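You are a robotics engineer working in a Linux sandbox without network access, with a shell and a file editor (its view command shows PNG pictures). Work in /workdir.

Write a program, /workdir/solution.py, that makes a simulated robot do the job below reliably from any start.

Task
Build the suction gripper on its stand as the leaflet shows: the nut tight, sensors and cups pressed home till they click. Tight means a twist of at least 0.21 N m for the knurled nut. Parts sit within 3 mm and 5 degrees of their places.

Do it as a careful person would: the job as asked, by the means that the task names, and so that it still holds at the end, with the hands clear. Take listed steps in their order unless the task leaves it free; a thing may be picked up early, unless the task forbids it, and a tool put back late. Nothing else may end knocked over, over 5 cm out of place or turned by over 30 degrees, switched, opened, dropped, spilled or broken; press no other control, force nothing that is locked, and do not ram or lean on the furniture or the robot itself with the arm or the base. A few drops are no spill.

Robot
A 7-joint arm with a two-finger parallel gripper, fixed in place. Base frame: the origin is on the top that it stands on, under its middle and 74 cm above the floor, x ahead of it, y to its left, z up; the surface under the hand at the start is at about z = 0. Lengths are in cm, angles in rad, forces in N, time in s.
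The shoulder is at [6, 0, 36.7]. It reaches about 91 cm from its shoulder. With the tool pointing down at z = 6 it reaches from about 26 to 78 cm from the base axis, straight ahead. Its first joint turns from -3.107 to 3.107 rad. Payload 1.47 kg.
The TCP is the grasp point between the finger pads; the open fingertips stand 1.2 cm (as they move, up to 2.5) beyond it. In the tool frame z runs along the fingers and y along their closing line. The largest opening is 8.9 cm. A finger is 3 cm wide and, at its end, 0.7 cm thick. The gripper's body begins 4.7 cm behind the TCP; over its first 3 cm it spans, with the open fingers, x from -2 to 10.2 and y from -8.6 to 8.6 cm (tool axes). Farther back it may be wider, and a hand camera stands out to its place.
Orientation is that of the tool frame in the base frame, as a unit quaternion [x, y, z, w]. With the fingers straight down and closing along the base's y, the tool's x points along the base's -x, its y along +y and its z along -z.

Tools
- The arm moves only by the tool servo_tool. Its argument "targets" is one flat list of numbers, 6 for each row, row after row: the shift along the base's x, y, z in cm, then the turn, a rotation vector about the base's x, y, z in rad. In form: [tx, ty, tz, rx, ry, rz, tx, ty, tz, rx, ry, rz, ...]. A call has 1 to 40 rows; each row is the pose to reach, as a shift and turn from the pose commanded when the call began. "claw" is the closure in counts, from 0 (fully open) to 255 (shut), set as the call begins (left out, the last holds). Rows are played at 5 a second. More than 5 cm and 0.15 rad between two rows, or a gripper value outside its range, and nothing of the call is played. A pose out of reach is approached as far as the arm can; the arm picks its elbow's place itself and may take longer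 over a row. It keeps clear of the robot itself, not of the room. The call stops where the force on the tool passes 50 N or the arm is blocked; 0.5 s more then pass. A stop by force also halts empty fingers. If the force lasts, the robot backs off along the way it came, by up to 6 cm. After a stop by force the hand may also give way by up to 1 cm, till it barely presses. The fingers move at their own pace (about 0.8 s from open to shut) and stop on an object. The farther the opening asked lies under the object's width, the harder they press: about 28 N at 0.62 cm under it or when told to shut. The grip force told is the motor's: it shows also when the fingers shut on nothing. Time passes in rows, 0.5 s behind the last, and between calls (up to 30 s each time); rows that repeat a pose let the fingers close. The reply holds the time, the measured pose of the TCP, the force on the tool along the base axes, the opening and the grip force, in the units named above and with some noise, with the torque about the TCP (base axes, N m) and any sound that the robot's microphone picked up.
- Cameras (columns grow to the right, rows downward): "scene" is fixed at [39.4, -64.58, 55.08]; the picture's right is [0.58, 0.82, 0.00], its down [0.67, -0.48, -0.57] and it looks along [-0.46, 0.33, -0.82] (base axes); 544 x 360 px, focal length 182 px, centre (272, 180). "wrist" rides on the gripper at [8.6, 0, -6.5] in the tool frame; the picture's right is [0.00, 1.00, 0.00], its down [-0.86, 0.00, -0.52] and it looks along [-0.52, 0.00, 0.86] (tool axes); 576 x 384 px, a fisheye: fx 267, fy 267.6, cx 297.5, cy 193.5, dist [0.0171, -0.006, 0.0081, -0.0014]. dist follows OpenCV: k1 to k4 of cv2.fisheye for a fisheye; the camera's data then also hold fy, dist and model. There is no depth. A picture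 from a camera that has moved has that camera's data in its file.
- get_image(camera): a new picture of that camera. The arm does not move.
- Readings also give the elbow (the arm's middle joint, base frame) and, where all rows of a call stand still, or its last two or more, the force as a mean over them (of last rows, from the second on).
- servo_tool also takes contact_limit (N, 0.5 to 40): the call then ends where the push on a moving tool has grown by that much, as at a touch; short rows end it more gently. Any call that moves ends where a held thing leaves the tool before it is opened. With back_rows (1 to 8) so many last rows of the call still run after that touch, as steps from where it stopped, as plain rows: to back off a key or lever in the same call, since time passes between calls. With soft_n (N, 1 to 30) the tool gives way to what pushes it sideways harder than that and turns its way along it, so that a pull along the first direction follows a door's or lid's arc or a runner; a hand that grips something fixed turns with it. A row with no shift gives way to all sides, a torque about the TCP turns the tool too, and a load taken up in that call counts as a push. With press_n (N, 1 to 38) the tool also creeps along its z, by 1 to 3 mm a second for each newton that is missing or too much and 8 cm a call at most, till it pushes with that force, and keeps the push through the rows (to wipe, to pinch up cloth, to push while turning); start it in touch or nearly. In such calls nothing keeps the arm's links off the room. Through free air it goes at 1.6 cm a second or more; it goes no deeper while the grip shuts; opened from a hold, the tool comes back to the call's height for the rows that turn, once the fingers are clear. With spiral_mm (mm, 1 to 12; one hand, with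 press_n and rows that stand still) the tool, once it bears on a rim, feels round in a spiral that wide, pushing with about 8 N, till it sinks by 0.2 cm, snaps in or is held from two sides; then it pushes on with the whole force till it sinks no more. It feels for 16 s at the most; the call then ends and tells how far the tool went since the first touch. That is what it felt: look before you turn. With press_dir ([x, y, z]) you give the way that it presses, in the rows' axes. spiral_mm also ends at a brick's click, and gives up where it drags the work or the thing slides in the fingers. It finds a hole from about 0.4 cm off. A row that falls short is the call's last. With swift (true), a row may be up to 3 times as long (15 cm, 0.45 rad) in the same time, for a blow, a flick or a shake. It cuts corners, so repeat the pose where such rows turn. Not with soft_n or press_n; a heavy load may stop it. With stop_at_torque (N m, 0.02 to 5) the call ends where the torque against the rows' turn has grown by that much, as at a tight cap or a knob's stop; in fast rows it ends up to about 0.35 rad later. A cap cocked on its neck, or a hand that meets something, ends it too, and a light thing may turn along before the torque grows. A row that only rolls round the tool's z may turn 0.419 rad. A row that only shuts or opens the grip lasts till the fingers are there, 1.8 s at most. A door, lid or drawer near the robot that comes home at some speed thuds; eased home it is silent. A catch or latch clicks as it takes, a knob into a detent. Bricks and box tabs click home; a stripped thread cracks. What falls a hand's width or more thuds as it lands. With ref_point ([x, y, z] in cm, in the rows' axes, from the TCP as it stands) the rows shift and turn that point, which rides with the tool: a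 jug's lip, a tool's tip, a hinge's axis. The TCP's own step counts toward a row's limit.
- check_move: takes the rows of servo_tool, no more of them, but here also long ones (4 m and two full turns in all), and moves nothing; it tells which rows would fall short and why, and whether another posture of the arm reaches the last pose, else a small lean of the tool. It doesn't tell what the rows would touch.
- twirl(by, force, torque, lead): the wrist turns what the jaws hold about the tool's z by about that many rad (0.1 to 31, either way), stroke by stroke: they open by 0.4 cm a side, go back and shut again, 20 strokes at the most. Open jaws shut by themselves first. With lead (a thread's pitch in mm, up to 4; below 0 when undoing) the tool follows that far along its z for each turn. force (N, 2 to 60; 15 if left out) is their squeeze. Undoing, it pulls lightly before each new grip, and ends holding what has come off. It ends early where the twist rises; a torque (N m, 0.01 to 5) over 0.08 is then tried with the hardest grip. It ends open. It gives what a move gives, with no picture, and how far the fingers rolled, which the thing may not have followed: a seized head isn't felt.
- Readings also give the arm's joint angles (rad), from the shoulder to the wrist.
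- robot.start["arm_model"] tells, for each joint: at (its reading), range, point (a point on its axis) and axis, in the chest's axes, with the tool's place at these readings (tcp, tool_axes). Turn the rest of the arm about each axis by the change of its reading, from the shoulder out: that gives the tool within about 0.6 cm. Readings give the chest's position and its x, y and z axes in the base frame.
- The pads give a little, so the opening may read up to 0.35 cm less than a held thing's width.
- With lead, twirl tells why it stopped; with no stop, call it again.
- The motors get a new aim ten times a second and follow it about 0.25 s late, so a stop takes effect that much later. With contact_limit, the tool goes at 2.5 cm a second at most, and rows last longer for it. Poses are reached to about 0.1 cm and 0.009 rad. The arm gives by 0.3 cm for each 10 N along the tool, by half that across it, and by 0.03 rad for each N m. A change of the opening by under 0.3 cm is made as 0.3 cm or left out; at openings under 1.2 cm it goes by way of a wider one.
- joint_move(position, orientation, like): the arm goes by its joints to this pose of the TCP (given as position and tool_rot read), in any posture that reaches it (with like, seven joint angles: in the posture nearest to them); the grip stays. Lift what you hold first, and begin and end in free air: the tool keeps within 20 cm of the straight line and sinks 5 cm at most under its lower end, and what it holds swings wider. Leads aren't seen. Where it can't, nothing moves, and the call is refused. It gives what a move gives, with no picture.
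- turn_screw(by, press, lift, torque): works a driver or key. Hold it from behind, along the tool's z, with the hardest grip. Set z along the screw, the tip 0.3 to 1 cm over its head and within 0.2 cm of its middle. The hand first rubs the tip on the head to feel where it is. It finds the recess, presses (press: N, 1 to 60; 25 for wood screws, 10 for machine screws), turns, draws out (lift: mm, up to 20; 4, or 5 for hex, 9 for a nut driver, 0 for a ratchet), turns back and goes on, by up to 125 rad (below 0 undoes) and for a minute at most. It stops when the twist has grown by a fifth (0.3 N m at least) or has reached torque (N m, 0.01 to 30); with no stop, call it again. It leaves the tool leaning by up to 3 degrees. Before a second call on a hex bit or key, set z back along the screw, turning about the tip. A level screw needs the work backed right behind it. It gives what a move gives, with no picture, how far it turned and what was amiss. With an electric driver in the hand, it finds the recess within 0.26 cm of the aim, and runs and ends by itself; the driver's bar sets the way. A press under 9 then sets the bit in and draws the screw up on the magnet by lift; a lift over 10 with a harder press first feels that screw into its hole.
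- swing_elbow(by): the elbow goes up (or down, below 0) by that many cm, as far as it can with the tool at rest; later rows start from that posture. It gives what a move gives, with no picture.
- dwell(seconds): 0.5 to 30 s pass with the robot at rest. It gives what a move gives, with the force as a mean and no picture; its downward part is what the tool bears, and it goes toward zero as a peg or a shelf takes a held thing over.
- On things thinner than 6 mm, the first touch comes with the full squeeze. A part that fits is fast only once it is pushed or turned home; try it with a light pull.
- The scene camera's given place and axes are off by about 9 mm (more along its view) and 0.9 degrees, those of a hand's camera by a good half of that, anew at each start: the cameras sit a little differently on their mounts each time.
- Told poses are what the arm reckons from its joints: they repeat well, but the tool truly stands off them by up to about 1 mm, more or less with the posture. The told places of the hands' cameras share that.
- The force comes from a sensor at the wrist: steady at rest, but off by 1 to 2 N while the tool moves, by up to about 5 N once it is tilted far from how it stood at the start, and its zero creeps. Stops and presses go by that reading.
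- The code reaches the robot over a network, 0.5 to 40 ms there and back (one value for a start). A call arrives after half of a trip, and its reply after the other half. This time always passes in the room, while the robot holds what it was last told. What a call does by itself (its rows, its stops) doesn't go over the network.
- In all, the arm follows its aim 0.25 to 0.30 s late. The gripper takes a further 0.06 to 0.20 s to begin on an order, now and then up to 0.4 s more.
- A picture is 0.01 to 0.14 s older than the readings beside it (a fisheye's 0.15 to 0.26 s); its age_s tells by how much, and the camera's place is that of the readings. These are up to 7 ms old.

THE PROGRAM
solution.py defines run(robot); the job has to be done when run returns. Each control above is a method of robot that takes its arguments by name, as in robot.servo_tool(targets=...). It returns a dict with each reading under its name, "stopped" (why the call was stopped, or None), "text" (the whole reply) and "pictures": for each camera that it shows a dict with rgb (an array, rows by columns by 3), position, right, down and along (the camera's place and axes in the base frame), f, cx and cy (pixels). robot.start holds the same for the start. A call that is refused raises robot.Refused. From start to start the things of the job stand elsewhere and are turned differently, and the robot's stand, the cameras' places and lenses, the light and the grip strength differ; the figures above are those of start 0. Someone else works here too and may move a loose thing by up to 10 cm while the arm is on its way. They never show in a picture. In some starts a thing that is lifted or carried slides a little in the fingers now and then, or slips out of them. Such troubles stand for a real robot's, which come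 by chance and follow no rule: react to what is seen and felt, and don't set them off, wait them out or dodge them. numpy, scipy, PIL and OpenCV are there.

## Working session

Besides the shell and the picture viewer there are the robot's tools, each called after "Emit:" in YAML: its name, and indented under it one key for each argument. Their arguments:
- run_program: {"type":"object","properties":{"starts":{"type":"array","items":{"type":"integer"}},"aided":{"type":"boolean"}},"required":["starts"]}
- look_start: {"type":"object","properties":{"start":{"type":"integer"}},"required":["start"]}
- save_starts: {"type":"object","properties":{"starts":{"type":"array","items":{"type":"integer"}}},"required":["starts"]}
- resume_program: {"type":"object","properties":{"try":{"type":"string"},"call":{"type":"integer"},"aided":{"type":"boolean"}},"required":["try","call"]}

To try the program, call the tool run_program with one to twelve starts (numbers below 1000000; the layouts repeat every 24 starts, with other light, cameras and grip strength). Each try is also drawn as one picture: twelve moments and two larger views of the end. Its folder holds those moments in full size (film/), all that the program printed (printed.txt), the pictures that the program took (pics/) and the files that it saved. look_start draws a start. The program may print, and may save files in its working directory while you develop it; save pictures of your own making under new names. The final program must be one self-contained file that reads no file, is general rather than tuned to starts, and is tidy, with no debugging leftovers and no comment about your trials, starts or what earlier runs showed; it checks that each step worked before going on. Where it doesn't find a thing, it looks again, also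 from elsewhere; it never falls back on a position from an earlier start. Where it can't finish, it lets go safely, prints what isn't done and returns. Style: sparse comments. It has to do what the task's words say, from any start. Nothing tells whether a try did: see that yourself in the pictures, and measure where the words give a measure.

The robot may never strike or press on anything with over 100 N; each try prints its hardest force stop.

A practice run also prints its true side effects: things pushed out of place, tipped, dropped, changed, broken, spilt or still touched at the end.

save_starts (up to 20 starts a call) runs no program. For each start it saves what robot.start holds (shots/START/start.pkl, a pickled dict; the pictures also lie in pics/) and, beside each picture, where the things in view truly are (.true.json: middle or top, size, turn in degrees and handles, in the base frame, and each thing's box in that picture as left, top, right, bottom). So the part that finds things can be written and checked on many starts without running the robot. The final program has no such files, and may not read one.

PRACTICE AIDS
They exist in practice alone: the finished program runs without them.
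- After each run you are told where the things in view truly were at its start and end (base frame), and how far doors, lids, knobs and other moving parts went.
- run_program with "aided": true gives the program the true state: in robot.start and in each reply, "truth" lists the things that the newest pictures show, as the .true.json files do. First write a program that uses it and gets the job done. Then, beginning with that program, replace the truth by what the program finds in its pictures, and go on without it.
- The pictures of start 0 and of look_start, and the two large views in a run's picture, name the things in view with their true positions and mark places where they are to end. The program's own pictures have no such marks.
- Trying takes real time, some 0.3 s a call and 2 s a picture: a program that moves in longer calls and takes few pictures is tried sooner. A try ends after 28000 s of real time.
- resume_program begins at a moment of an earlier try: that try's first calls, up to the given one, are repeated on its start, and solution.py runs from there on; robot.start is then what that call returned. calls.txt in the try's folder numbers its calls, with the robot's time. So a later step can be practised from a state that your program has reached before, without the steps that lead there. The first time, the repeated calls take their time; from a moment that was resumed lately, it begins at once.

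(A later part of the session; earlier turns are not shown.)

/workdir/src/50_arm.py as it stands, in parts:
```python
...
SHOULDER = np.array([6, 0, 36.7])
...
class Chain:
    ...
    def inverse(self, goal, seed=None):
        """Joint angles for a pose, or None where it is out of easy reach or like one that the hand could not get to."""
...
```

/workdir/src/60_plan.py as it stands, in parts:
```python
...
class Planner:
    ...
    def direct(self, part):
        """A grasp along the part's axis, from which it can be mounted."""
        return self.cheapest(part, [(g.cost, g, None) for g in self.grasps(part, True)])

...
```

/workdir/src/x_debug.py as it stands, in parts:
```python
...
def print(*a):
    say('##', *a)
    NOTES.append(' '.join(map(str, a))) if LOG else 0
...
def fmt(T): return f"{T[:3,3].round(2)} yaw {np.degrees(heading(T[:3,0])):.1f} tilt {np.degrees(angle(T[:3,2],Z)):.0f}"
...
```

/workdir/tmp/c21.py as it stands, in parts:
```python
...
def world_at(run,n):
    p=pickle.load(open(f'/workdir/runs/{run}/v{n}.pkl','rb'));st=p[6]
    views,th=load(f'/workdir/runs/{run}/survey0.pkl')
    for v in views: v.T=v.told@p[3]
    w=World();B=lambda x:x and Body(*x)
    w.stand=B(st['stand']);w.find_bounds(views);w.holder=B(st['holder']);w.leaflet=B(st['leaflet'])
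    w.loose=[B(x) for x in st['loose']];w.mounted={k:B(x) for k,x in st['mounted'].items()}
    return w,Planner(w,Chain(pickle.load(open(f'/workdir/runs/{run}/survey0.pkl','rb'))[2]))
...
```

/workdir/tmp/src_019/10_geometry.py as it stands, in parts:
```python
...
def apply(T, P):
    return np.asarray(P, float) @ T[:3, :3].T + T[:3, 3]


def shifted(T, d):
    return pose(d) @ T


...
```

```bash
cd /workdir && cat src/40_world.py; cat tmp/lg.sh; cat src/x_debug.py; cat tmp/c21.py
```

```text
# ---------------------------------------------------------------- the work place

COUNTS = {'carrier': 1, 'guide': 1, 'stem': 4, 'sensor': 2, 'cup': 4, 'nut': 1}
FRAMES = ('carrier', 'guide')
# The least share of its outline that must show for a part to count as seen.
PLAIN = {'carrier': 0.35, 'guide': 0.35, 'stem': 0.27, 'sensor': 0.38, 'cup': 0.45, 'nut': 0.38}
LINK_RADIUS = 6.0


class World:
    """What is known of the table and the things on it."""

    def __init__(self):
        self.plinth = Body('plinth', np.eye(4))
        self.stand = self.holder = self.leaflet = self.table = self.bare = None
        self.walls, self.loose, self.ghosts, self.planned, self.mounted = [], [], [], [], {}

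    @property
    def things(self):
        return [b for b in (self.plinth, self.stand, self.holder, self.leaflet) if b] + self.parts

    @property
    def parts(self):
        return [*self.mounted.values(), *self.loose]

    def lacking(self, kind):
        return COUNTS[kind] - sum(b.kind == kind for b in self.parts)

    def floor(self, P, below):
        """The height of the highest surface, up to below, that a part at each point would rest on."""
        flat, top = P.reshape(-1, 3) * (1, 1, 0), np.zeros(P.size // 3)
        for body in self.things:
            if body.kind in ('stand', 'holder', *FRAMES) and tilt(body) < 0.1:
                wide = body.shape.half[:, 0] > 1.15
                for z in set((body.shape.mid + body.shape.half)[wide, 2] + body.T[2, 3]):
                    i, d = body.near(flat + (z - 0.15) * Z, 0)
                    i = i[(d.min(1) < 0) & (z < below)]
                    top[i] = np.maximum(top[i], z)
        return top.reshape(P.shape[:-1])

    def find_bounds(self, views):
        """The leaflet, the bare table, and walls at its back and far end."""
        frame = self.stand.T
        self.leaflet = find_leaflet(frame, views)
        self.table = Map(frame, (-70, 80), (-60, 50), 1.0, views)
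        bare = cv2.morphologyEx(np.uint8(self.table.layer(SOLID, 0, 1) < 0.35), cv2.MORPH_OPEN, np.ones((3, 3)))
        labels = ndimage.label(bare)[0]
        self.bare = labels == np.bincount(labels[labels > 0], minlength=1).argmax()
        x, y = self.table.x[self.bare], self.table.y[self.bare]
        self.extent = min(x.min(), -45), max(x.max(), 45), min(y.min(), -25), max(y.max(), 27)
        self.walls = [Body('wall', frame @ pose(self.extent[1] * X)),
                      Body('wall', frame @ pose(self.extent[3] * Y, np.pi / 2 * Z))]

    def find_frames(self, views):
        grid = Map(self.stand.T, self.extent[:2], self.extent[2:], 0.5, views, self.things)
        if not self.holder:
            holder = find_flat('holder', grid, LIGHT, HOLDER_TOP, self.things)
            self.holder = holder if holder and merit(holder) > 0.3 else None
        for kind, tone, z in (('guide', SCARLET, 0.8), ('carrier', LIGHT, 1.0)):
            if not self.lacking(kind):
                continue
            frame = find_flat(kind, grid, tone, z, self.things, 4)
            if not frame or merit(frame) < 0.6:
                space = Map(self.stand.T, self.extent[:2], self.extent[2:], 0.6, views, [self.plinth, self.leaflet])
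                askew = max(find_askew(kind, space, tone, self.things), key=merit)
                frame = askew if not frame or merit(askew) > merit(frame) + 0.1 else frame
            frame = max(frame, turned_over(frame, views, self.things), key=merit)
            if kind == 'guide':
                frame = face_checked(frame, views, self.things)
            if merit(frame) > PLAIN[kind]:
                self.loose.append(frame)

    def find_seated(self, kind, seat, views):
        """Finds a part that has come to rest in a seat, or on its rim."""
        found = max((fit(Body(kind, shifted(seat, z * Z)), nearest_views(views, seat[:3, 3], 4), self.things,
                         (0.15, 0.15, 0.15, 0.03, 0.03, 0), (4, 3, 2, 2)) for z in (0, 0.4, 0.8)), key=merit)
        if self.trust(found) > PLAIN[kind] + 0.08:
            self.loose.append(found)

    def find_small(self, views, below=2.0):
        """Finds the small parts that are lacking, on surfaces up to a height."""
        x0, x1, y0, y1 = np.add(self.extent, (4, -4, 2, -4)) if below < 3 else (-9, 9, -8, 8)
        cover = [b for b in self.things if b.kind not in LOOKS] if below < 3 else ()
        grid = Map(self.stand.T, (x0, x1), (y0, y1), 0.3, views, cover)
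        floor = self.floor(grid.points, below)
        card = apply(inv(self.leaflet.T), grid.points)
        allowed = (abs(card[..., 0]) > 22) | (card[..., 1] < -0.4)
        for kind in filter(self.lacking, LOOKS):
            seeds = []
            for tone, pattern, z in clues(kind):
                peaks = [T[:3, 3] for _, T in grid.peaks(grid.layer(tone, floor + z), pattern, 2.5, [0], 30, 1.5, allowed)]
                peaks = [at + self.floor(at, below) * Z for at in peaks]
                seeds += enumerate(at for at in peaks if self.is_free(at + z * Z, 0.5))
            found, tried = [], []
            for _, at in sorted(seeds, key=lambda seed: seed[0]):
                if all(np.linalg.norm(at - p) > 1.2 for p in tried) and len(tried) < self.lacking(kind) + 9:
                    tried.append(at)
                    part = best_rest(kind, at, views, self.things)
                    self.tried = getattr(self, 'tried', []) + [part]  # DEBUG
                    if self.fits(part):
                        found = self.distinct(found + [part])
                    if sum(self.trust(b) > PLAIN[kind] + 0.14 for b in found) >= self.lacking(kind):
                        break
            for part in found:
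                if self.lacking(kind) and self.trust(part) > PLAIN[kind]:
                    self.loose.append(part)

    def has_left(self, body, views):
        """Whether the views plainly show that a thing is not at its place."""
        check = fit(Body(body.kind, body.T), nearest_views(views, body.centre, 4),
                    [b for b in self.things if b is not body], (0.2, 0.2, 0.02, 0, 0, 0.01), (3, 2))
        return check.seen > 45 and check.score < 0.2

    def confirms(self, part, views, afresh=False):
        """Fits a part to new views, if need be in any way that it can rest there; tells whether they show it."""
        others = [b for b in self.things if b is not part]
        spin = 0.1 if part.kind not in LOOKS or np.sin(tilt(part)) > 0.1 else 0
        rock = 0.02 * (part.kind in FRAMES and np.linalg.norm(part.T - settled(part)) + tilt(part) > 0.1)
        found = fit(Body(part.kind, part.T), views, others, (0.5, 0.5, 0.02 + 5 * rock, rock, rock, spin))
        if afresh and part.kind in LOOKS and merit(found) < PLAIN[part.kind] + 0.25:
            at = mark(part) * (1, 1, 0)
            found = max(found, best_rest(part.kind, at + self.floor(at, part.centre[2]) * Z, views, others), key=merit)
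        if part.kind == 'guide':
            found = face_checked(found, views, others)
        part.score, part.seen = found.score, found.seen
        if merit(found) > PLAIN[part.kind] + 0.12 * (not afresh):
            part.T = found.T
            return True
        return False

    def update(self, views, seats):
        """Forgets what the views show to have left, and finds what is lacking; seats are pairs of a kind and a pose."""
        def stays(body):
            near = nearest_views(views, body.centre, 4)
            return not near or self.confirms(body, near) or body.seen < 45

        if self.holder and self.has_left(self.holder, views):
            self.holder = None
        self.loose = list(filter(stays, self.loose))
        self.find_frames(views)
        if not self.lacking('guide') and not any(b.kind == 'guide' for b in self.mounted.values()):
            self.mounted = {step: b for step, b in self.mounted.items() if b.kind != 'stem' or not self.has_left(b, views)}
        for kind, seat in seats:
            if self.lacking(kind) and all(np.linalg.norm((b.T - seat)[:3, 3]) > 1.2 or b.kind != kind for b in self.loose):
                self.find_seated(kind, seat, views)
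        self.find_small(views)
        if any(map(self.lacking, LOOKS)):
            self.find_small(views, 11)

    def distinct(self, parts):
        best = []
        for part in sorted(parts, key=self.trust, reverse=True):
            if all(np.linalg.norm(mark(part) - mark(b)) > 1.4 for b in best):
                best.append(part)
        return best

    def fits(self, part):
        """Whether a part could lie there: in nothing else, and borne by something."""
        return -0.3 < bedding(part, self.things) < 0.4 and self.is_free(mark(part), 0.3)

    def trust(self, part):
        """Less where little of it shows, or where a closer look has found none before."""
        doubts = sum(b.kind == part.kind and np.linalg.norm(b.centre - part.centre) < 1.5 for b in self.ghosts)
        return part.score * part.seen / (part.seen + 30) - 0.15 * doubts

    def is_free(self, point, margin):
        return min(b.gap(point[None]) for b in self.things) > margin

    def is_bare(self, at, view, held):
        """Checks a place on the table, and strikes it off where something has been put there."""
        P = at + np.vstack([ring(r) for r in np.arange(0.5, 8 if held.kind in FRAMES else 4, 0.5)])
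        uv = view.project(P)[None]
        seen = view.inside(uv) * view.sample(view.unhidden([held]), uv)
        if (seen * view.sample(view.tones[SOLID], uv)).sum() < 12 + 0.05 * seen.sum():
            return True
        self.bare &= np.linalg.norm(self.table.points - at, axis=2) > 6
        return False

    def free_spots(self, part, count=4):
        """Places on the bare table, in easy reach and far from other things."""
        P = self.table.points.reshape(-1, 3)
        room = ndimage.distance_transform_edt(self.bare).ravel()
        for body in self.loose:
            if body is not part:
                i, d = body.near(P + 0.5 * Z, 10)
                room[i] = np.minimum(room[i], d.min(1))
        reach = np.linalg.norm((P - SHOULDER)[:, :2], axis=1)
        to_stand = np.linalg.norm(P - self.stand.T[:3, 3], axis=1)
        need = 7 if part.kind in FRAMES else 2.5
        value = (np.minimum(room - need, 5) - 0.4 * np.maximum(abs(reach - 50) - 5, 0) - 0.02 * to_stand
                 - 0.5 * np.maximum(17 + need - to_stand, 0) - 0.5 * np.maximum(self.table.y.ravel() - 3, 0))
        value[room < need + 1] = -99
        spots = []
        while len(spots) < count and value.max() > -99:
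            spots.append(P[value.argmax()] * (1, 1, 0))
            value[np.linalg.norm(P - spots[-1], axis=1) < 7] = -99
        return spots

    def clearance(self, tool, width, links=(), load=None, skip=()):
        """The least gap, up to 2.5, of the hand, the arm's links and a carried part from all else.

        Heights are known better than places, so what lies beneath counts as farther."""
        hand = Body('hand', tool, hand_shape(round(width, 1)))
        skin = apply(tool, hand.shape.skin)
        gap = min(2.5, (skin[:, 2] * np.where(hand.shape.skin[:, 2] > -3, 6, 0.7)).min())
        carried = None if load is None else apply(load.T, load.shape.skin) + 0.5 * Z
        for body in (b for b in self.things[::-1] + self.walls + self.planned if b not in skip):
            if gap < 0:
                break
            if body.kind not in COUNTS:
                gap = body.gap(skin + 0.3 * Z, gap if load is None else body.gap(carried, gap))
            elif np.linalg.norm(body.centre - tool[:3, 3]) < 40:
                points, lower = apply(body.T, body.shape.skin), Z * (body.kind in FRAMES)
                gap = hand.gap(points - 0.3 * lower, gap if load is None else load.gap(points - 0.5 * lower, gap))
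            if len(links) and body is not self.plinth:
                gap = min(body.gap(links, LINK_RADIUS + gap), links[:, 2].min()) - LINK_RADIUS
        return gap
#!/bin/bash
# lg.sh run [from-pattern] [lines]
f=/workdir/runs/$1/log.txt
grep -v "^    [a-z]" $f | sed "s/'stopped in row [0-9]*: touch'/T/; s/  */ /g" | cut -c1-${W:-190} | if [ -n "$2" ]; then grep -m1 -B${B:-8} -A${3:-30} -- "$2"; else cat; fi


import pickle, time, sys
np.set_printoptions(suppress=True, linewidth=200)
LOG = open('log.txt', 'w') if __name__ != '__main__' and 'NOLOG' not in globals() else None
_print = print
NOTES = []
def say(*a):
    _print(*a, file=LOG, flush=True)
def print(*a):
    say('##', *a)
    NOTES.append(' '.join(map(str, a))) if LOG else 0
NAMES = {'carrier frame':'carrier','guide frame':'guide','cup stem':'stem','suction cup':'cup','board sensor':'sensor','knurled nut':'nut','parts holder':'holder','leaflet':'leaflet'}
def fmt(T): return f"{T[:3,3].round(2)} yaw {np.degrees(heading(T[:3,0])):.1f} tilt {np.degrees(angle(T[:3,2],Z)):.0f}"
class Spy:
    def __init__(s, robot):
        s.r, s.truth, s.seen, s.n, s.pics, s.t0, s.arm = robot, [], [], 0, 0, time.time(), None
    def __getattr__(s, k):
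        f = getattr(s.r, k)
        if k in ('start', 'Refused'): return f
        def call(**kw):
            o = f(**kw); s.n += 1
            if k == 'get_image':
                s.truth = o.get('truth', []); s.seen += s.truth; s.pics += 1
                pickle.dump((o['pictures']['wrist'], s.arm.tool, s.arm.width, s.arm.mount, s.arm.gains, s.truth, state(s.arm)), open(f'v{s.n}.pkl', 'wb'))
            return o
        return call
def state(arm):
    w = arm.world; f = lambda b: b and (b.kind, b.T)
    return dict(stand=f(w.stand), holder=f(w.holder), leaflet=f(w.leaflet), loose=[f(b) for b in w.loose], mounted={k: f(b) for k, b in w.mounted.items()}, held=f(arm.held))
def debug_reply(arm, o):
    arm.robot.arm, arm.robot.t = arm, o['t']
    skip = ('t:','position','tool_rot','ft_force','torque','width','grasp_force','joint angles','elbow','chest position','chest axes','truth','mean force','joints allow','stops so far','arm_model')
    extra = [l.replace("the force on the tool changed by as much as was asked; the commanded pose now lies on the row's line, as far along as the tool got", 'touch') for l in o['text'].split('\n') if not l.startswith(skip)]
    if extra and o['t'] > 0: say(f'     |{arm.robot.n}', o['t'], o['position'], 'F', o['ft_force'], 'w', o['width'], extra)
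def truly(truth, part):
    c = [(np.linalg.norm(part.centre - t['centre']), k) for k, t in enumerate(truth) if NAMES.get(t['name']) == part.kind]
    if not c: return ''
    t = truth[min(c)[1]]
    return f"err {(part.centre - t['centre']).round(1)} T{t['tilt']}" + (f" Y{t['yaw']}" if part.kind in FRAMES else '')
def debug_part(b, part, tag):
    say(f'   {tag}@{b.robot.n} {fmt(part.T)} score {part.score:.2f} {part.seen}', truly(b.robot.truth, part))
def debug_hold(b, firm, slid, best):
    H = inv(b.arm.tool); f = lambda p: f'{((H @ p.T) - b.arm.hold)[:3, 3].round(2)} {np.degrees(turn_between(b.arm.hold, H @ p.T)).round(1)} {p.score:.2f} {p.seen}'
    say(f'   hold@{b.robot.n} w {b.arm.width} firm', f(firm), 'slid', f(slid), truly(b.robot.truth, firm), 'SLID' if best is not firm else '')
def debug_world(b, views):
    w = b.world
    say(f'world@{b.robot.n} stand', fmt(w.stand.T), 'mount', b.arm.mount[:3, 3].round(2), 'extent', np.round(w.extent), f'leaflet {w.leaflet.score:.2f}', 'lacking', [k for k in COUNTS if w.lacking(k)])
    for p in w.loose + [w.holder] * bool(w.holder): say('   ', p.kind, fmt(p.T), f'{p.score:.2f} {p.seen}', truly(b.robot.seen[::-1], p))
    pickle.dump(([(v.data, v.tool) for v in views], b.robot.seen, b.robot.start), open(f'survey{b.searches}.pkl', 'wb')); b.robot.seen = []
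def debug_end(b):
    _print(' | '.join(NOTES)[-600:], f'[{b.robot.n} calls, {b.robot.pics} pictures, {time.time() - b.robot.t0:.0f} s, cpu {time.process_time():.0f}]')
from crops import *
def world_at(run,n):
    p=pickle.load(open(f'/workdir/runs/{run}/v{n}.pkl','rb'));st=p[6]
    views,th=load(f'/workdir/runs/{run}/survey0.pkl')
    for v in views: v.T=v.told@p[3]
    w=World();B=lambda x:x and Body(*x)
    w.stand=B(st['stand']);w.find_bounds(views);w.holder=B(st['holder']);w.leaflet=B(st['leaflet'])
    w.loose=[B(x) for x in st['loose']];w.mounted={k:B(x) for k,x in st['mounted'].items()}
    return w,Planner(w,Chain(pickle.load(open(f'/workdir/runs/{run}/survey0.pkl','rb'))[2]))
if __name__=='__main__':
    w,pl=world_at('019_start21',84)
    cup=[b for b in w.loose if b.kind=='cup' and abs(b.centre[1]-30.8)<1][0]
    print(apply(inv(w.stand.T),cup.centre))
    for f in (pl.direct,pl.aside):
        t=time.time();g=f(cup);print(g and (g.cost,fmt(g.tool),g.opening),time.time()-t)
    for g in pl.grasps(cup,True):
        print(fmt(inv(w.stand.T)@g.tool),round(g.cost,2),[round(w.clearance(g.tool,o,skip=[cup]),2) for o in (4.08,3.38)]) if abs(g.tool[:3,3]-g.point)[:2].max()<.01 else 0
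```

```bash
cd /workdir && W=220 B=14 tmp/lg.sh 024_start36 "way to the guide" 30
```

```text
 width 0.81 point [-0. 0.01 1.35]
 learn@190 [-0. -0.03 0. ] 0.69 21 err [ 0.1 -0. -0.1] T0
 hold@194 w 0.81 firm [ 0.01 -0.01 0.01] [ 0. 0.1 -0. ] 0.97 21 slid [ 0.01 -0.01 0.01] [ 0. 0.1 -0. ] 0.97 21 err [ 0. -0. -0.1] T0 
 base moved [ 0.05 0.01 -0. ] 0.12 score 0.91 83
 |197 306.2 [30.65, -38.61, 12.05] F [-1.1, 0.8, 3.1] w 0.81 [T]
 sink short -0.04 off [ 0.01 -0.05]
 confirm stem [ 0.03 0.01 -0. ] score 0.70 70
 mounted@201 [ 30.69 -38.57 6.25] yaw -90.8 tilt 0 score 0.70 70 err [-0. 0. -0.1] T0
 take guide [23.68 5.5 0.01] yaw -62.1 tilt 0 by [23.68 5.5 2.56] yaw -62.1 tilt 180 open 5.1 cost 0.71 legs 4 False
 posture [-0.46 -0.02 0.63 -0.02 0.5 0.02 -0.33] [ 0.3 -0.17 0. 3.1 0. 0.21 1.39]
 seen@211 [23.67 5.54 -0. ] yaw -62.1 tilt 0 score 0.89 181 err [-0. -0.1 0. ] T0 Y-62.0
 |212 328.3 [27.55, 6.64, 8.94] F [0.2, 0.0, -0.1] w 5.07 ["stopped in row 4: the arm was blocked (arm near the robot's body); the commanded pose is now the measured one"]
 |213 329.2 [27.52, 6.64, 8.76] F [0.5, -0.3, 0.6] w 5.07 ["stopped in row 2: the arm was blocked (arm near the robot's body); the commanded pose is now the measured one"]
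 |214 330.0 [27.54, 6.63, 8.74] F [0.6, -0.3, 0.1] w 5.07 ["stopped in row 2: the arm was blocked (arm near the robot's body); the commanded pose is now the measured one"]
## the way to the guide is blocked; trying again
 |219 337.2 [22.97, 11.32, 18.94] F [0.0, -0.2, 0.5] w 8.88 ['out of reach, approached as far as the arm can: row 1']
 elbow [-11.3 10.6 -4.6] [-1.7 1.8 -0. ] 0.03 1.5
 elbow [ -5.3 -24.6 -15.3] [ -4.2 -15.7 -5.3] 0.11 1.2
 posture [ 0.74 -0.25 -0.92 -0.01 -0.73 0.02 0.56] [-0.27 -0.59 0. 2.98 0.33 0.99 -2.44]
 |228 350.7 [25.32, -0.03, 23.92] F [0.2, -0.4, -0.4] w 8.88 ['out of reach, approached as far as the arm can: row 1']
 elbow [ -3.8 -17.4 -5.7] [-0.9 -2.6 -0.2] 0.08 1.4
world@230 stand [ 26.52 -33.04 -0. ] yaw -89.8 tilt 0 mount [ 0.14 0.74 -0.65] extent [-58. 60. -41. 37.] leaflet 0.94 lacking []
 take guide [23.72 5.45 0.01] yaw -62.1 tilt 0 by [23.72 5.45 2.56] yaw 117.9 tilt 180 open 5.1 cost 0.76 legs 4 False
 posture [-0.4 -0.01 0.56 -0.02 0.46 0.02 -0.29] [ 0.3 -0.17 0. 3.1 0. 0.21 -1.76]
 seen@241 [23.77 5.45 0.01] yaw -62.1 tilt 0 score 0.93 196 err [ 0.1 -0.1 0. ] T0 Y-62.0
 width 3.6 point [-0.01 -0.04 1.98]
## there is no clear way; trying again
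## there is no clear way; trying again
## there is no clear way; trying again
## there is no clear way; trying again
## there is no clear way; trying again
## there is no clear way; trying again
## there is no clear way; trying again
## there is no clear way; trying again
## Giving up: there is no clear way.
## there is no clear way
## Not mounted: guide, nut, sensor, sensor, cup, cup, cup, cup.
```

View /workdir/runs/024_start36/film.png

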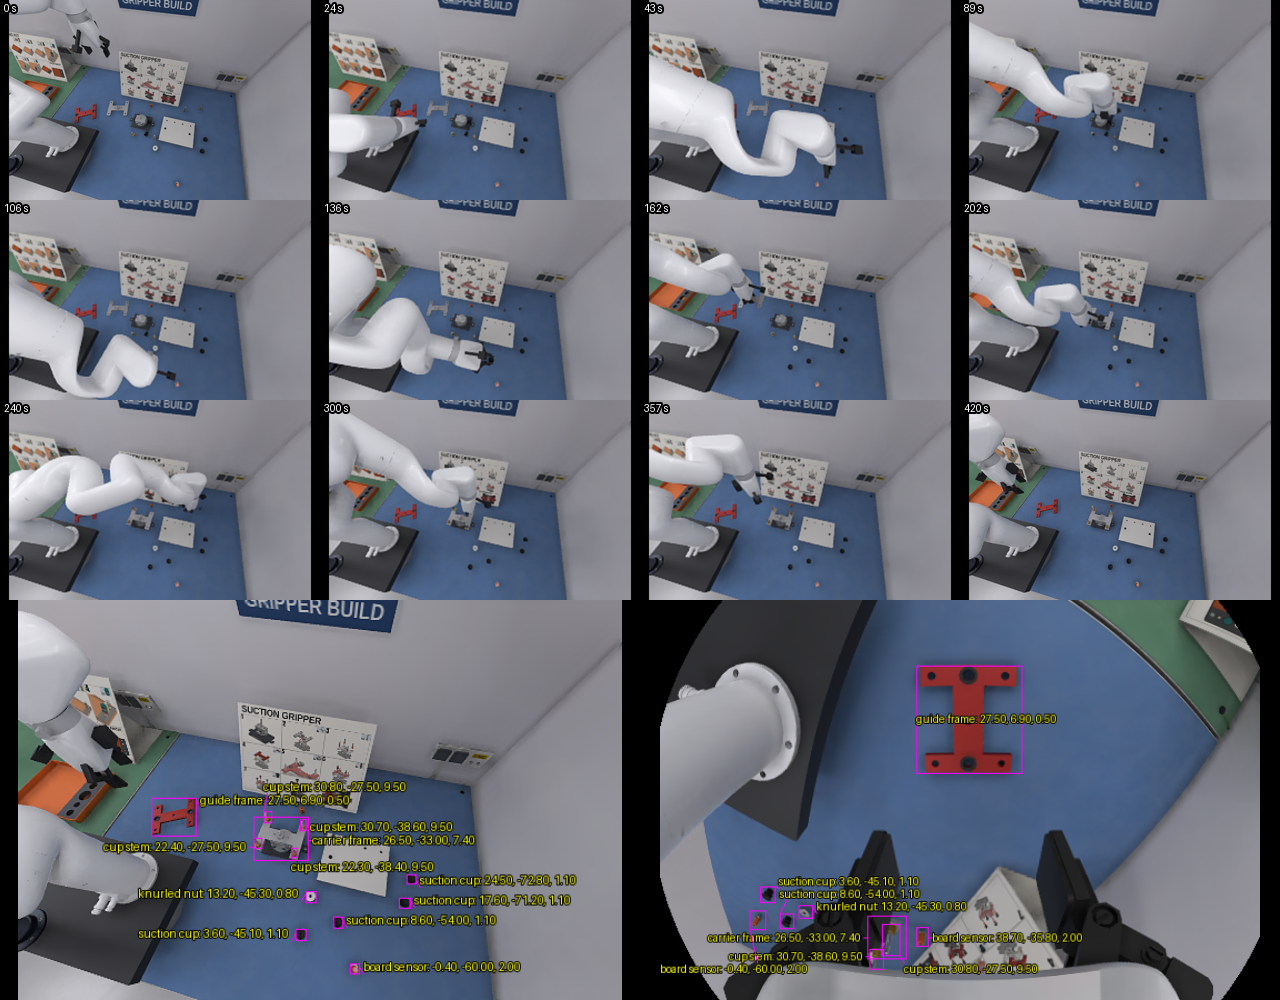

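```bash
cd /workdir && sed -n 238,262p runs/024_start36/calls.txt | cut -c1-200; W=220 B=12 tmp/lg.sh 024_start38 "the arm did not get there" 40
```

```text
238 368.8 s servo_tool
239 372.6 s servo_tool
240 373.8 s servo_tool
241 373.8 s get_image
242 377.0 s servo_tool
243 379.2 s servo_tool
244 380.1 s servo_tool
245 381.1 s servo_tool
246 382.8 s servo_tool
247 383.6 s servo_tool
248 384.8 s servo_tool
249 386.8 s servo_tool
250 388.8 s servo_tool
251 390.6 s servo_tool
252 392.5 s servo_tool
253 394.4 s servo_tool
254 396.2 s servo_tool
255 398.2 s servo_tool
256 400.2 s servo_tool
257 402.3 s servo_tool
258 404.3 s servo_tool
259 415.7 s servo_tool
260 416.8 s servo_tool
261 419.5 s servo_tool
 |462 910.7 [31.49, 7.46, 13.51] F [0.8, -0.9, 0.8] w 1.4 ['the tool went since the first touch: [-0.04, -0.11, -0.86]', 'stopped in row 3: it sank and bears again, or is held from two sides; the commanded pose is now th
 |463 911.7 [31.49, 7.46, 13.51] F [0.4, -0.9, 0.8] w 1.4 [T]
 |464 912.7 [31.49, 7.46, 13.51] F [0.3, -1.0, 0.8] w 1.4 [T]
 sink short 0.24 off [ 0.03 -0.18]
 |467 915.5 [31.5, 7.44, 13.35] F [-7.4, -3.1, 19.6] w 1.4 ['heard: snap']
 press True [-7.4 -3.1 19.6] 13.35
 confirm sensor [-0.03 0.03 -0.01] score 0.83 67
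 mounted@471 [31.54 7.6 8.65] yaw -89.7 tilt 0 score 0.83 67 err [0. 0. 0.2] T0
 take sensor [ 13.06 -14.22 0.22] yaw 0.0 tilt 0 by [ 13.2 -14.5 4.79] yaw -63.6 tilt 169 open 2.9 cost 0.40 legs 2 [17.08 43.93 4.56] yaw 75.8 tilt 169
 |474 925.9 [13.26, -14.55, 14.68] F [-0.7, -0.7, 0.1] w 2.85 ['out of reach, approached as far as the arm can: row 1']
 elbow [-4.9 -2.4 -0.6] [-2. -1.1 -0.1] 0.11 1.1
 |475 926.6 [13.15, -14.52, 12.48] F [-0.5, -0.7, 0.1] w 2.85 ["out of reach, approached as far as the arm can: row 1 (row 1: the arm would meet the robot's body; short by 0.6 cm and 0.0 rad)"]
## the arm did not get there; trying again
 |495 955.8 [12.64, -16.03, 23.13] F [-0.4, -0.9, -0.5] w 8.87 ['out of reach, approached as far as the arm can: row 1']
 elbow [-21.7 -6.2 -9.9] [-13. -2.7 -3. ] 0.14 1.2
 posture [ 0.56 -0.14 -0.6 0. -0.43 -0. 0.4 ] [-1.45 -0.76 0. 2.93 0.22 1.26 -2.59]
 |499 960.6 [11.66, -30.87, 23.11] F [0.2, -0.9, -0.7] w 8.87 ['out of reach, approached as far as the arm can: row 1']
 elbow [-9. 0.1 -1.4] [-6.8 0.2 -0.8] 0.08 1.0
 posture [ 0.53 -0.07 -0.55 0.02 -0.3 -0.07 0.22] [-1.59 -0.39 0. 2.74 0.47 0.85 -1.9 ]
 posture [ 0.34 0. -0.34 -0. 0.01 0. -0.01] [-0.99 0.04 0. 2.32 0.49 0.8 -1.8 ]
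world@507 stand [31.57 2.04 0.19] yaw -90.0 tilt 0 mount [-0.51 -0.5 1.3 ] extent [-59. 60. -42. 37.] leaflet 0.85 lacking []
 take sensor [ 13.14 -14.23 0.23] yaw 0.0 tilt 0 by [ 13.46 -14.58 4.76] yaw -48.3 tilt 163 open 2.9 cost 0.80 legs 2 [34.89 35.4 4.52] yaw 50.8 tilt 163
 |509 989.5 [14.24, -15.01, 12.14] F [-0.7, -1.0, -0.1] w 2.88 ["out of reach, approached as far as the arm can: row 21 (row 21: the arm would meet the robot's body; short by 1.0 cm and 0.087 rad)"]
 |510 990.2 [14.26, -15.03, 12.15] F [-0.7, -1.0, 0.1] w 2.88 ["out of reach, approached as far as the arm can: row 1 (row 1: the arm would meet the robot's body; short by 0.9 cm and 0.087 rad)"]
## the arm did not get there; trying again
 |525 1012.3 [23.22, 21.7, 23.73] F [-0.3, -1.0, -0.3] w 8.87 ['out of reach, approached as far as the arm can: row 1']
 elbow [-5.5 4.7 -0.9] [-3.9 3.3 -0.4] 0.03 1.0
 posture [-0.3 -0.02 0.31 -0.01 0.22 0.02 -0.18] [ 0.9 -0.56 0. 2.83 -0. 0.88 0.09]
 |532 1021.2 [17.88, -14.26, 28.39] F [-0.1, -1.1, -0.4] w 8.87 ['out of reach, approached as far as the arm can: row 1']
 elbow [-5.7 -5.7 -0.9] [-3.8 -3.6 -0.3] 0.07 1.0
 |536 1025.4 [19.48, -32.32, 23.78] F [-0.1, -1.2, -0.3] w 8.87 ['out of reach, approached as far as the arm can: row 1']
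 elbow [-4.9 -2.2 -0.5] [-4.9 -2.2 -0.5] 0.04 0.8
 posture [ 0.6 -0.05 -0.6 -0.01 -0.24 0.02 0.18] [-1.18 -0.27 0. 2.6 -0. 0.81 -0.56]
 posture [ 0.71 -0.06 -0.72 0.02 -0.27 -0.05 0.2 ] [-0.87 -0.16 0. 2.6 0.51 0.49 -1.16]
 |543 1033.2 [36.29, -15.81, 21.13] F [-0.3, -1.1, -0.8] w 8.87 ['out of reach, approached as far as the arm can: row 1']
 elbow [-4. -4.9 -0.7] [-2. -2.4 -0.2] 0.07 1.2
 posture [ 0.46 -0.03 -0.47 0.01 -0.14 -0.04 0.11] [-0.65 -0.21 0. 2.64 0.5 0.8 -2.01]
world@545 stand [31.57 2.04 0.19] yaw -90.0 tilt 0 mount [-0.51 -0.5 1.3 ] extent [-59. 60. -41. 37.] leaflet 0.86 lacking []
 take sensor [ 13.17 -14.13 0.24] yaw 0.0 tilt 0 by [ 13.31 -14.41 4.8 ] yaw -63.1 tilt 169 open 2.9 cost 0.90 legs 4 [34.8 35.28 4.56] yaw 50.8 tilt 169
 seen@549 [ 13.19 -14.23 0.23] yaw 0.0 tilt 0 score 0.71 81 err [ 0.2 -0. 0.2] T0
 width 1.36 point [0. 0.02 1.57]
 learn@555 [ 0.01 -0.09 0. ] 0.14 20 err [0.1 0. 0.2] T0
 |556 1064.6 [13.34, -14.49, 4.95] F [-0.6, -0.9, -0.5] w 1.36 ["out of reach, approached as far as the arm can: row 1 (row 1: the arm would meet the robot's body; short by 1.2 cm and 0.0 rad)"]
 posture [-0.53 0.08 0.56 -0.02 -0.35 0.05 0.25] [ 0.89 0.43 0. 2.1 -0. 0.81 0. ]
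 hold@563 w 1.36 firm [-0.02 0.01 -0.02] [-0. -0.1 -0. ] 0.26 19 slid [-0.02 0.01 -0.02] [-0. -0.1 -0. ] 0.26 19 err [0. 0.1 0.2] T0 
 |565 1080.9 [34.78, 35.3, 4.79] F [-0.5, -1.0, 0.4] w 1.36 [T]
 |566 1081.9 [34.77, 35.28, 4.79] F [-0.2, -1.2, 0.2] w 1.36 [T]
 put down short 0.28
 put@569 [34.51 34.88 0. ] yaw 113.6 tilt 0 score 0.76 85 err [ 0. -0.1 -0. ] T0
 take sensor [34.51 34.88 0. ] yaw 113.6 tilt 0 by [34.51 34.88 4.6 ] yaw 50.7 tilt 180 open 2.9 cost 0.00 legs 2 False
 |572 1088.1 [34.53, 34.88, 11.91] F [-0.2, -1.0, -0.6] w 2.88 ['out of reach, approached as far as the arm can: row 1']
 elbow [ 4.5 -3.8 -0.6] [ 2.1 -1.7 -0.1] 0.07 1.1
 seen@574 [34.54 34.9 -0. ] yaw 113.6 tilt 0 score 0.87 84 err [ 0. -0.1 -0. ] T0
```

```bash
cd /workdir && cat tmp/crops.py tmp/dev.py | head -80; ls runs/024_start36 | head -80 | tr '\n' ' '
```

```text
from det import *
def V(run,n):
    p=pickle.load(open(f'/workdir/runs/{run}/v{n}.pkl','rb')); v=View(*p[:5]); v.n=n; v.truth=p[5]; return v
def allv(run,a=0,b=9999):
    ns=sorted(int(f.split('/v')[-1][:-4]) for f in glob.glob(f'/workdir/runs/{run}/v*.pkl'))
    return [V(run,n) for n in ns if a<=n<=b]
def crop(v,c,r=3.2,size=200,gain=1.3):
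    c=np.asarray(c,float);q=v.project(c);s=size/2/(r*267/np.linalg.norm(c-v.eye))
    M=np.array([[s,0,size/2-s*q[0]],[0,s,size/2-s*q[1]]]);im=np.clip(cv2.warpAffine(v.rgb,M,(size,size),flags=cv2.INTER_CUBIC)*gain,0,255).astype(np.uint8)
    cv2.putText(im,f'{getattr(v,"n","")} d{np.linalg.norm(c-v.eye):.0f}',(3,12),0,.4,(255,255,0),1);return im
if __name__=='__main__':
    ims=[]
    for run,a,b,c,g in (('017_start6',0,55,(43.4,22.3,2.1),2),('017_start10',0,80,(57.6,-10.1,2.1),2),('017_start6',0,81,(65.7,22.9,2.4),1),('017_start4',248,300,(61.8,14.9,2.4),1)):
        vs=allv(run,a,b);vs=nearest_views(vs,np.array(c),6);ims+=[crop(v,c,gain=g) for v in vs]
    mont(ims,6,'/workdir/tmp/o.png')
import sys,glob,pickle,json,time
sys.path.insert(0,'/workdir/tmp')
from u import mont,save
for _f in sorted(glob.glob('/workdir/src/[1-8]*.py')): exec(compile(open(_f).read(),_f,'exec'))
MOUNT0=from_axes([8.6,0,-6.5],[0,1,0],[-.518,0,.855])
def oldview(f,mount=None,width=8.9):
    c=pickle.load(open(f,'rb'))['pictures']['wrist'];T=from_axes(c['position'],c['right'],c['along'])
    return View(c,T@inv(MOUNT0),width,mount)
def overlay(v,bodies,others=(),s=3,crop=None,gain=1.3):
    im=cv2.resize(np.clip(v.rgb*gain,0,255).astype(np.uint8),None,fx=s,fy=s,interpolation=cv2.INTER_CUBIC)
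    for b in bodies:
        m=Match(v,b,list(others))
        if not len(m.P): continue
        m.search(2)
        for q,o,w in zip(v.project(apply(b.T,m.P)),m.offset,m.weight):
            q=(q+.5)*s-.5
            cv2.circle(im,(int(round(q[0])),int(round(q[1]))),1,(0,255,0) if abs(o)<.8 and w>.5 else (255,0,255),-1)
    if crop is not None:
        c,r=crop;q=(v.project(np.asarray(c,float))+.5)*s
        im=cv2.getRectSubPix(im,(2*r,2*r),(float(q[0]),float(q[1])))
    return im
def dims(items):
    """items: list of (body, views, others); joint LSQ over face offsets and per-body planar poses"""
    sh=items[0][0].shape;ns=len(sh.mid);nm=len(sh.marks);rows=[];rs=[];ws=[];nb=len(items)
    N=ns*6+nm*2+3*nb
    for k,(b,views,others) in enumerate(items):
      for m in matches([b],views,others):
        m.search(3);r=m.misses(b.T);P=m.P.copy();G=[]
        for a in np.eye(3):
            m.P=P+1e-3*a;G.append((m.misses(b.T)-r)/1e-3)
        G=np.array(G).T;d=abs(sh.distances(P));d+=(sh.material[None]!=m.material[:,None])*9
        for n,(p,g) in enumerate(zip(P,G)):
            J=np.zeros(N);mk=[j for j,(x,y,z,rr,_) in enumerate(sh.marks) if abs(np.linalg.norm(p-(x,y,z))-rr)<1e-4 and abs(p[2]-z)<1e-4]
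            if mk:
                j=mk[0];J[ns*6+2*j]=g@unit(p-sh.marks[j][:3]);J[ns*6+2*j+1]=g[2]
            else:
                i=d[n].argmin();q=p-sh.mid[i];h=sh.half[i];f=(q[2]/h[2]+1)/2
                if sh.round[i]:
                    e=g@unit(q*[1,1,0])
                    if sh.slope[i]: J[i*6]=e*(1-f);J[i*6+1]=e*f
                    else: J[i*6]=e
                else:
                    for a in (0,1):
                        if abs(abs(q[a])-h[a])<1e-4:
                            if abs(sh.mid[i][a])<1e-6: J[i*6+2*a]=g[a]*np.sign(q[a])
                            else: J[i*6+2*a+int(q[a]>0)]=g[a]
                J[i*6+4]=g[2]*(1-f)*(sh.mid[i][2]-h[2]>.01);J[i*6+5]=g[2]*f
            gw=b.T[:3,:3]@g;J[N-3*k-3:N-3*k]=gw[0],gw[1],g@np.cross(Z,p)
            rows.append(J);rs.append(r[n]);ws.append(m.weight[n])
    J=np.array(rows);r=np.array(rs);w0=np.array(ws);x=np.zeros(N)
    for sc in (2,2,1,1,.7,.7,.7):
        w=w0/(1+((r+J@x)/sc)**2)**2;H=J.T@(w[:,None]*J)+np.eye(N)*10;x=-np.linalg.solve(H,J.T@(w*r))
    sd=np.sqrt(np.diag(np.linalg.inv(H)))
    f=lambda v,j: f'{v+x[j]:.2f}' + ('' if sd[j]<.03 else '?' if sd[j]<.08 else '??')
    for i in range(ns):
        c,h=sh.mid[i],sh.half[i];j=i*6
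        if sh.round[i]: s='r '+(f(h[0]-sh.slope[i]*h[2],j)+' '+f(h[0]+sh.slope[i]*h[2],j+1) if sh.slope[i] else f(h[0],j))
        else: s=' '.join('xy'[a]+' '+(f(h[a],j+2*a) if abs(c[a])<1e-6 else f(c[a]-h[a],j+2*a)+'..'+f(c[a]+h[a],j+2*a+1)) for a in (0,1))
        print('  ',s,'z',f(c[2]-h[2],j+4),f(c[2]+h[2],j+5))
    for j,mk in enumerate(sh.marks): print('   mark r',f(mk[3],ns*6+2*j),'z',f(mk[2],ns*6+2*j+1),end=';')
    print()
calls.txt film film.png log.txt pics printed.txt solution.py survey0.pkl survey1.pkl v1.pkl v104.pkl v110.pkl v114.pkl v118.pkl v12.pkl v124.pkl v129.pkl v133.pkl v138.pkl v145.pkl v149.pkl v153.pkl v157.pkl v16.pkl v164.pkl v168.pkl v172.pkl v176.pkl v182.pkl v186.pkl v190.pkl v194.pkl v20.pkl v201.pkl v204.pkl v207.pkl v211.pkl v221.pkl v226.pkl v230.pkl v234.pkl v237.pkl v24.pkl v241.pkl v27.pkl v30.pkl v33.pkl v36.pkl v40.pkl v43.pkl v46.pkl v52.pkl v57.pkl v6.pkl v63.pkl v67.pkl v71.pkl v76.pkl v81.pkl v86.pkl v9.pkl v94.pkl 
```

```bash
cd /workdir && W=200 B=1 tmp/lg.sh 024_start38 "put@569" 45 | tail -42; cat > tmp/c36.py <<'E'
from c21 import *
w,pl=world_at('024_start36',241)
ch=pl.chain
print(ch.range.round(2))
g=[b for b in w.loose if b.kind=='guide'][0]
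gr=pl.direct(g); print([fmt(T) for T in gr.way])
for T in gr.way:
    q=ch.inverse(T);print(q.round(2), np.linalg.norm(apply(T,-24.7*Z)-SHOULDER))
T=gr.way[-1]
for dz in (0,2,4,6,9,12,16,20):
    print(dz,[ (lambda q: q is not None and round(q[3],2))(ch.inverse(shifted(T,dz*Z+s*X))) for s in (0,3,6,10,14)])
E
cd tmp && python c36.py
```

```text
 seen@574 [34.54 34.9 -0. ] yaw 113.6 tilt 0 score 0.87 84 err [ 0. -0.1 -0. ] T0
 width 1.36 point [-0.08 -0.03 1.64]
 learn@578 [-0.01 -0.06 -0. ] 0.22 29 err [-0.1 0. -0. ] T1
 hold@583 w 1.36 firm [-0.01 -0.01 -0.01] [-0. 0. -0.] 0.23 29 slid [-0. -0.01 -0.21] [-0. -0.2 0. ] 0.47 29 err [ 0. 0.1 -0. ] T1 SLID
 base moved [-0.02 0. 0.02] -0.09 score 0.92 83
 |586 1108.8 [31.55, -3.51, 14.04] F [-0.3, -1.0, -0.5] w 1.36 [T]
 |587 1109.8 [31.56, -3.51, 14.04] F [-0.6, -0.8, 0.3] w 1.36 [T]
 sink short 0.94 off [ 0.04 -0.01]
 |588 1112.7 [31.51, -3.44, 13.11] F [0.7, -0.9, 0.3] w 1.36 ['the tool went since the first touch: [-0.07, 0.05, -0.95]', 'heard: snap', 'stopped in row 3: it sank and bears again, or is held from tw
 |589 1113.7 [31.51, -3.44, 13.11] F [0.6, -0.9, -0.1] w 1.36 [T]
 sink short 0.01 off [-0.01 0.06]
 press True [ 0.6 -0.9 -0.1] 13.11
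 confirm sensor [ 0.01 0.03 -0.01] score 0.70 66
 mounted@593 [31.62 -3.39 8.67] yaw -89.8 tilt 0 score 0.70 66 err [0.1 0. 0.2] T0
 take cup [ 18.32 -19.89 0.22] yaw 0.0 tilt 0 by [ 18.32 -19.89 2.96] yaw -58.2 tilt 180 open 4.1 cost 0.00 legs 2 False
 posture [ 0.48 -0.01 -0.63 -0.02 -0.42 0.02 0.27] [-1.02 -0.15 0. 3.07 -0. 0.22 0. ]
 seen@597 [ 18.33 -19.97 0.23] yaw 0.0 tilt 0 score 0.88 108 err [0.1 0. 0.2] T0
 width 2.11 point [ 0.03 -0.06 1.04]
 learn@601 [ 0.01 -0.04 0. ] 0.32 43 err [0.1 0. 0.2] T0
 hold@606 w 2.11 firm [-0. 0. 0.02] [-0. 0. 0.] 0.99 42 slid [-0. 0. 0.02] [-0. 0. 0.] 0.99 42 err [ 0. -0. 0.3] T1 
 base moved [ 0.01 -0.04 -0.02] 0.09 score 0.84 112
 |609 1138.4 [27.31, 7.48, 15.38] F [-0.9, -0.4, 0.4] w 2.51 [T]
 |610 1139.4 [27.33, 7.52, 15.38] F [-0.9, -0.7, 0.2] w 2.51 [T]
 sink short 0.64 off [ 0.02 -0.01]
 |611 1141.9 [27.28, 7.51, 14.83] F [-1.0, -0.6, 1.8] w 2.51 ['the tool went since the first touch: [-0.14, -0.05, -0.52]', 'stopped in row 3: it sank and bears again, or is held from two sides; the c
 |612 1143.0 [27.31, 7.52, 14.83] F [-0.7, -0.5, 0.3] w 2.51 [T]
 |613 1144.0 [27.32, 7.53, 14.83] F [-0.8, -0.6, 0.4] w 2.51 [T]
 sink short 0.09 off [0.01 0. ]
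 |616 1146.8 [27.42, 7.58, 14.69] F [-5.6, -2.8, 16.7] w 2.51 ['heard: snap']
 press True [-5.6 -2.8 16.7] 14.69
 confirm cup [ 0.05 0.03 -0. ] score 0.90 108
 mounted@620 [27.42 7.55 12.03] yaw -89.7 tilt 0 score 0.90 108 err [0.1 0. 0.2] T0
 take cup [ 19.14 -33.73 0.24] yaw 0.0 tilt 0 by [ 19.14 -33.73 2.98] yaw -68.7 tilt 180 open 4.1 cost 0.00 legs 2 False
 posture [ 0.72 0.05 -0.65 -0.02 0.4 0.04 -0.29] [-1.2 0.17 0. 2.64 -0. 0.33 0. ]
 seen@624 [ 19.2 -33.74 0.24] yaw 0.0 tilt 0 score 0.89 108 err [0.2 0.1 0.2] T0
 width 2.11 point [-0.05 -0.04 1.16]
 learn@628 [-0.02 -0.06 0. ] 0.34 43 err [0.1 0.1 0.2] T1
 hold@633 w 2.11 firm [0. 0.01 0.03] [-0. -0. -0.] 0.96 46 slid [0. 0.01 0.03] [-0. -0. -0.] 0.96 46 err [0.1 0. 0.2] T1 
 base moved [ 0.01 0.04 -0. ] 0.08 score 0.81 142
 |636 1174.2 [35.78, 7.56, 15.54] F [-0.6, -1.3, 0.4] w 2.51 [T]
 |637 1175.3 [35.79, 7.55, 15.54] F [-0.6, -1.2, 0.2] w 2.51 [T]
 sink short 0.67 off [0.03 0.02]
[[-3.05  3.05]
 [-2.02  2.06]
 [-3.05  3.05]
 [-0.05  3.16]
 [-3.05  3.05]
 [-1.66  3.11]
 [-3.05  3.05]]
['[23.72  5.45  2.56] yaw -62.1 tilt 180', '[23.72  5.45  3.36] yaw -62.1 tilt 180', '[27.54  6.63  3.36] yaw -62.1 tilt 180', '[27.54  6.63  9.85] yaw -62.1 tilt 180']
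[ 0.3   0.37  0.    3.12 -0.   -0.36  1.38] 20.805649042714155
[ 0.3   0.31  0.    3.14 -0.   -0.31  1.38] 20.455076304937922
[ 0.3   0.3   0.    3.03 -0.   -0.19  1.38] 24.13989081513233
[ 0.3  -0.17  0.    3.1   0.    0.21  1.38] 22.643064383267173
0 [np.float64(3.1), np.float64(3.01), np.float64(2.91), np.float64(2.78), np.float64(2.64)]
2 [np.float64(3.11), np.float64(3.01), np.float64(2.91), np.float64(2.78), np.float64(2.64)]
4 [np.float64(3.1), np.float64(3.01), np.float64(2.91), np.float64(2.78), np.float64(2.64)]
6 [np.float64(3.09), np.float64(3.0), np.float64(2.9), np.float64(2.77), np.float64(2.64)]
9 [np.float64(3.06), np.float64(2.97), np.float64(2.87), np.float64(2.75), np.float64(2.62)]
12 [np.float64(3.01), np.float64(2.92), np.float64(2.84), np.float64(2.72), np.float64(2.59)]
16 [np.float64(2.92), np.float64(2.85), np.float64(2.77), np.float64(2.66), np.float64(2.53)]
20 [np.float64(2.83), np.float64(2.76), np.float64(2.69), np.float64(2.58), np.float64(2.46)]
```

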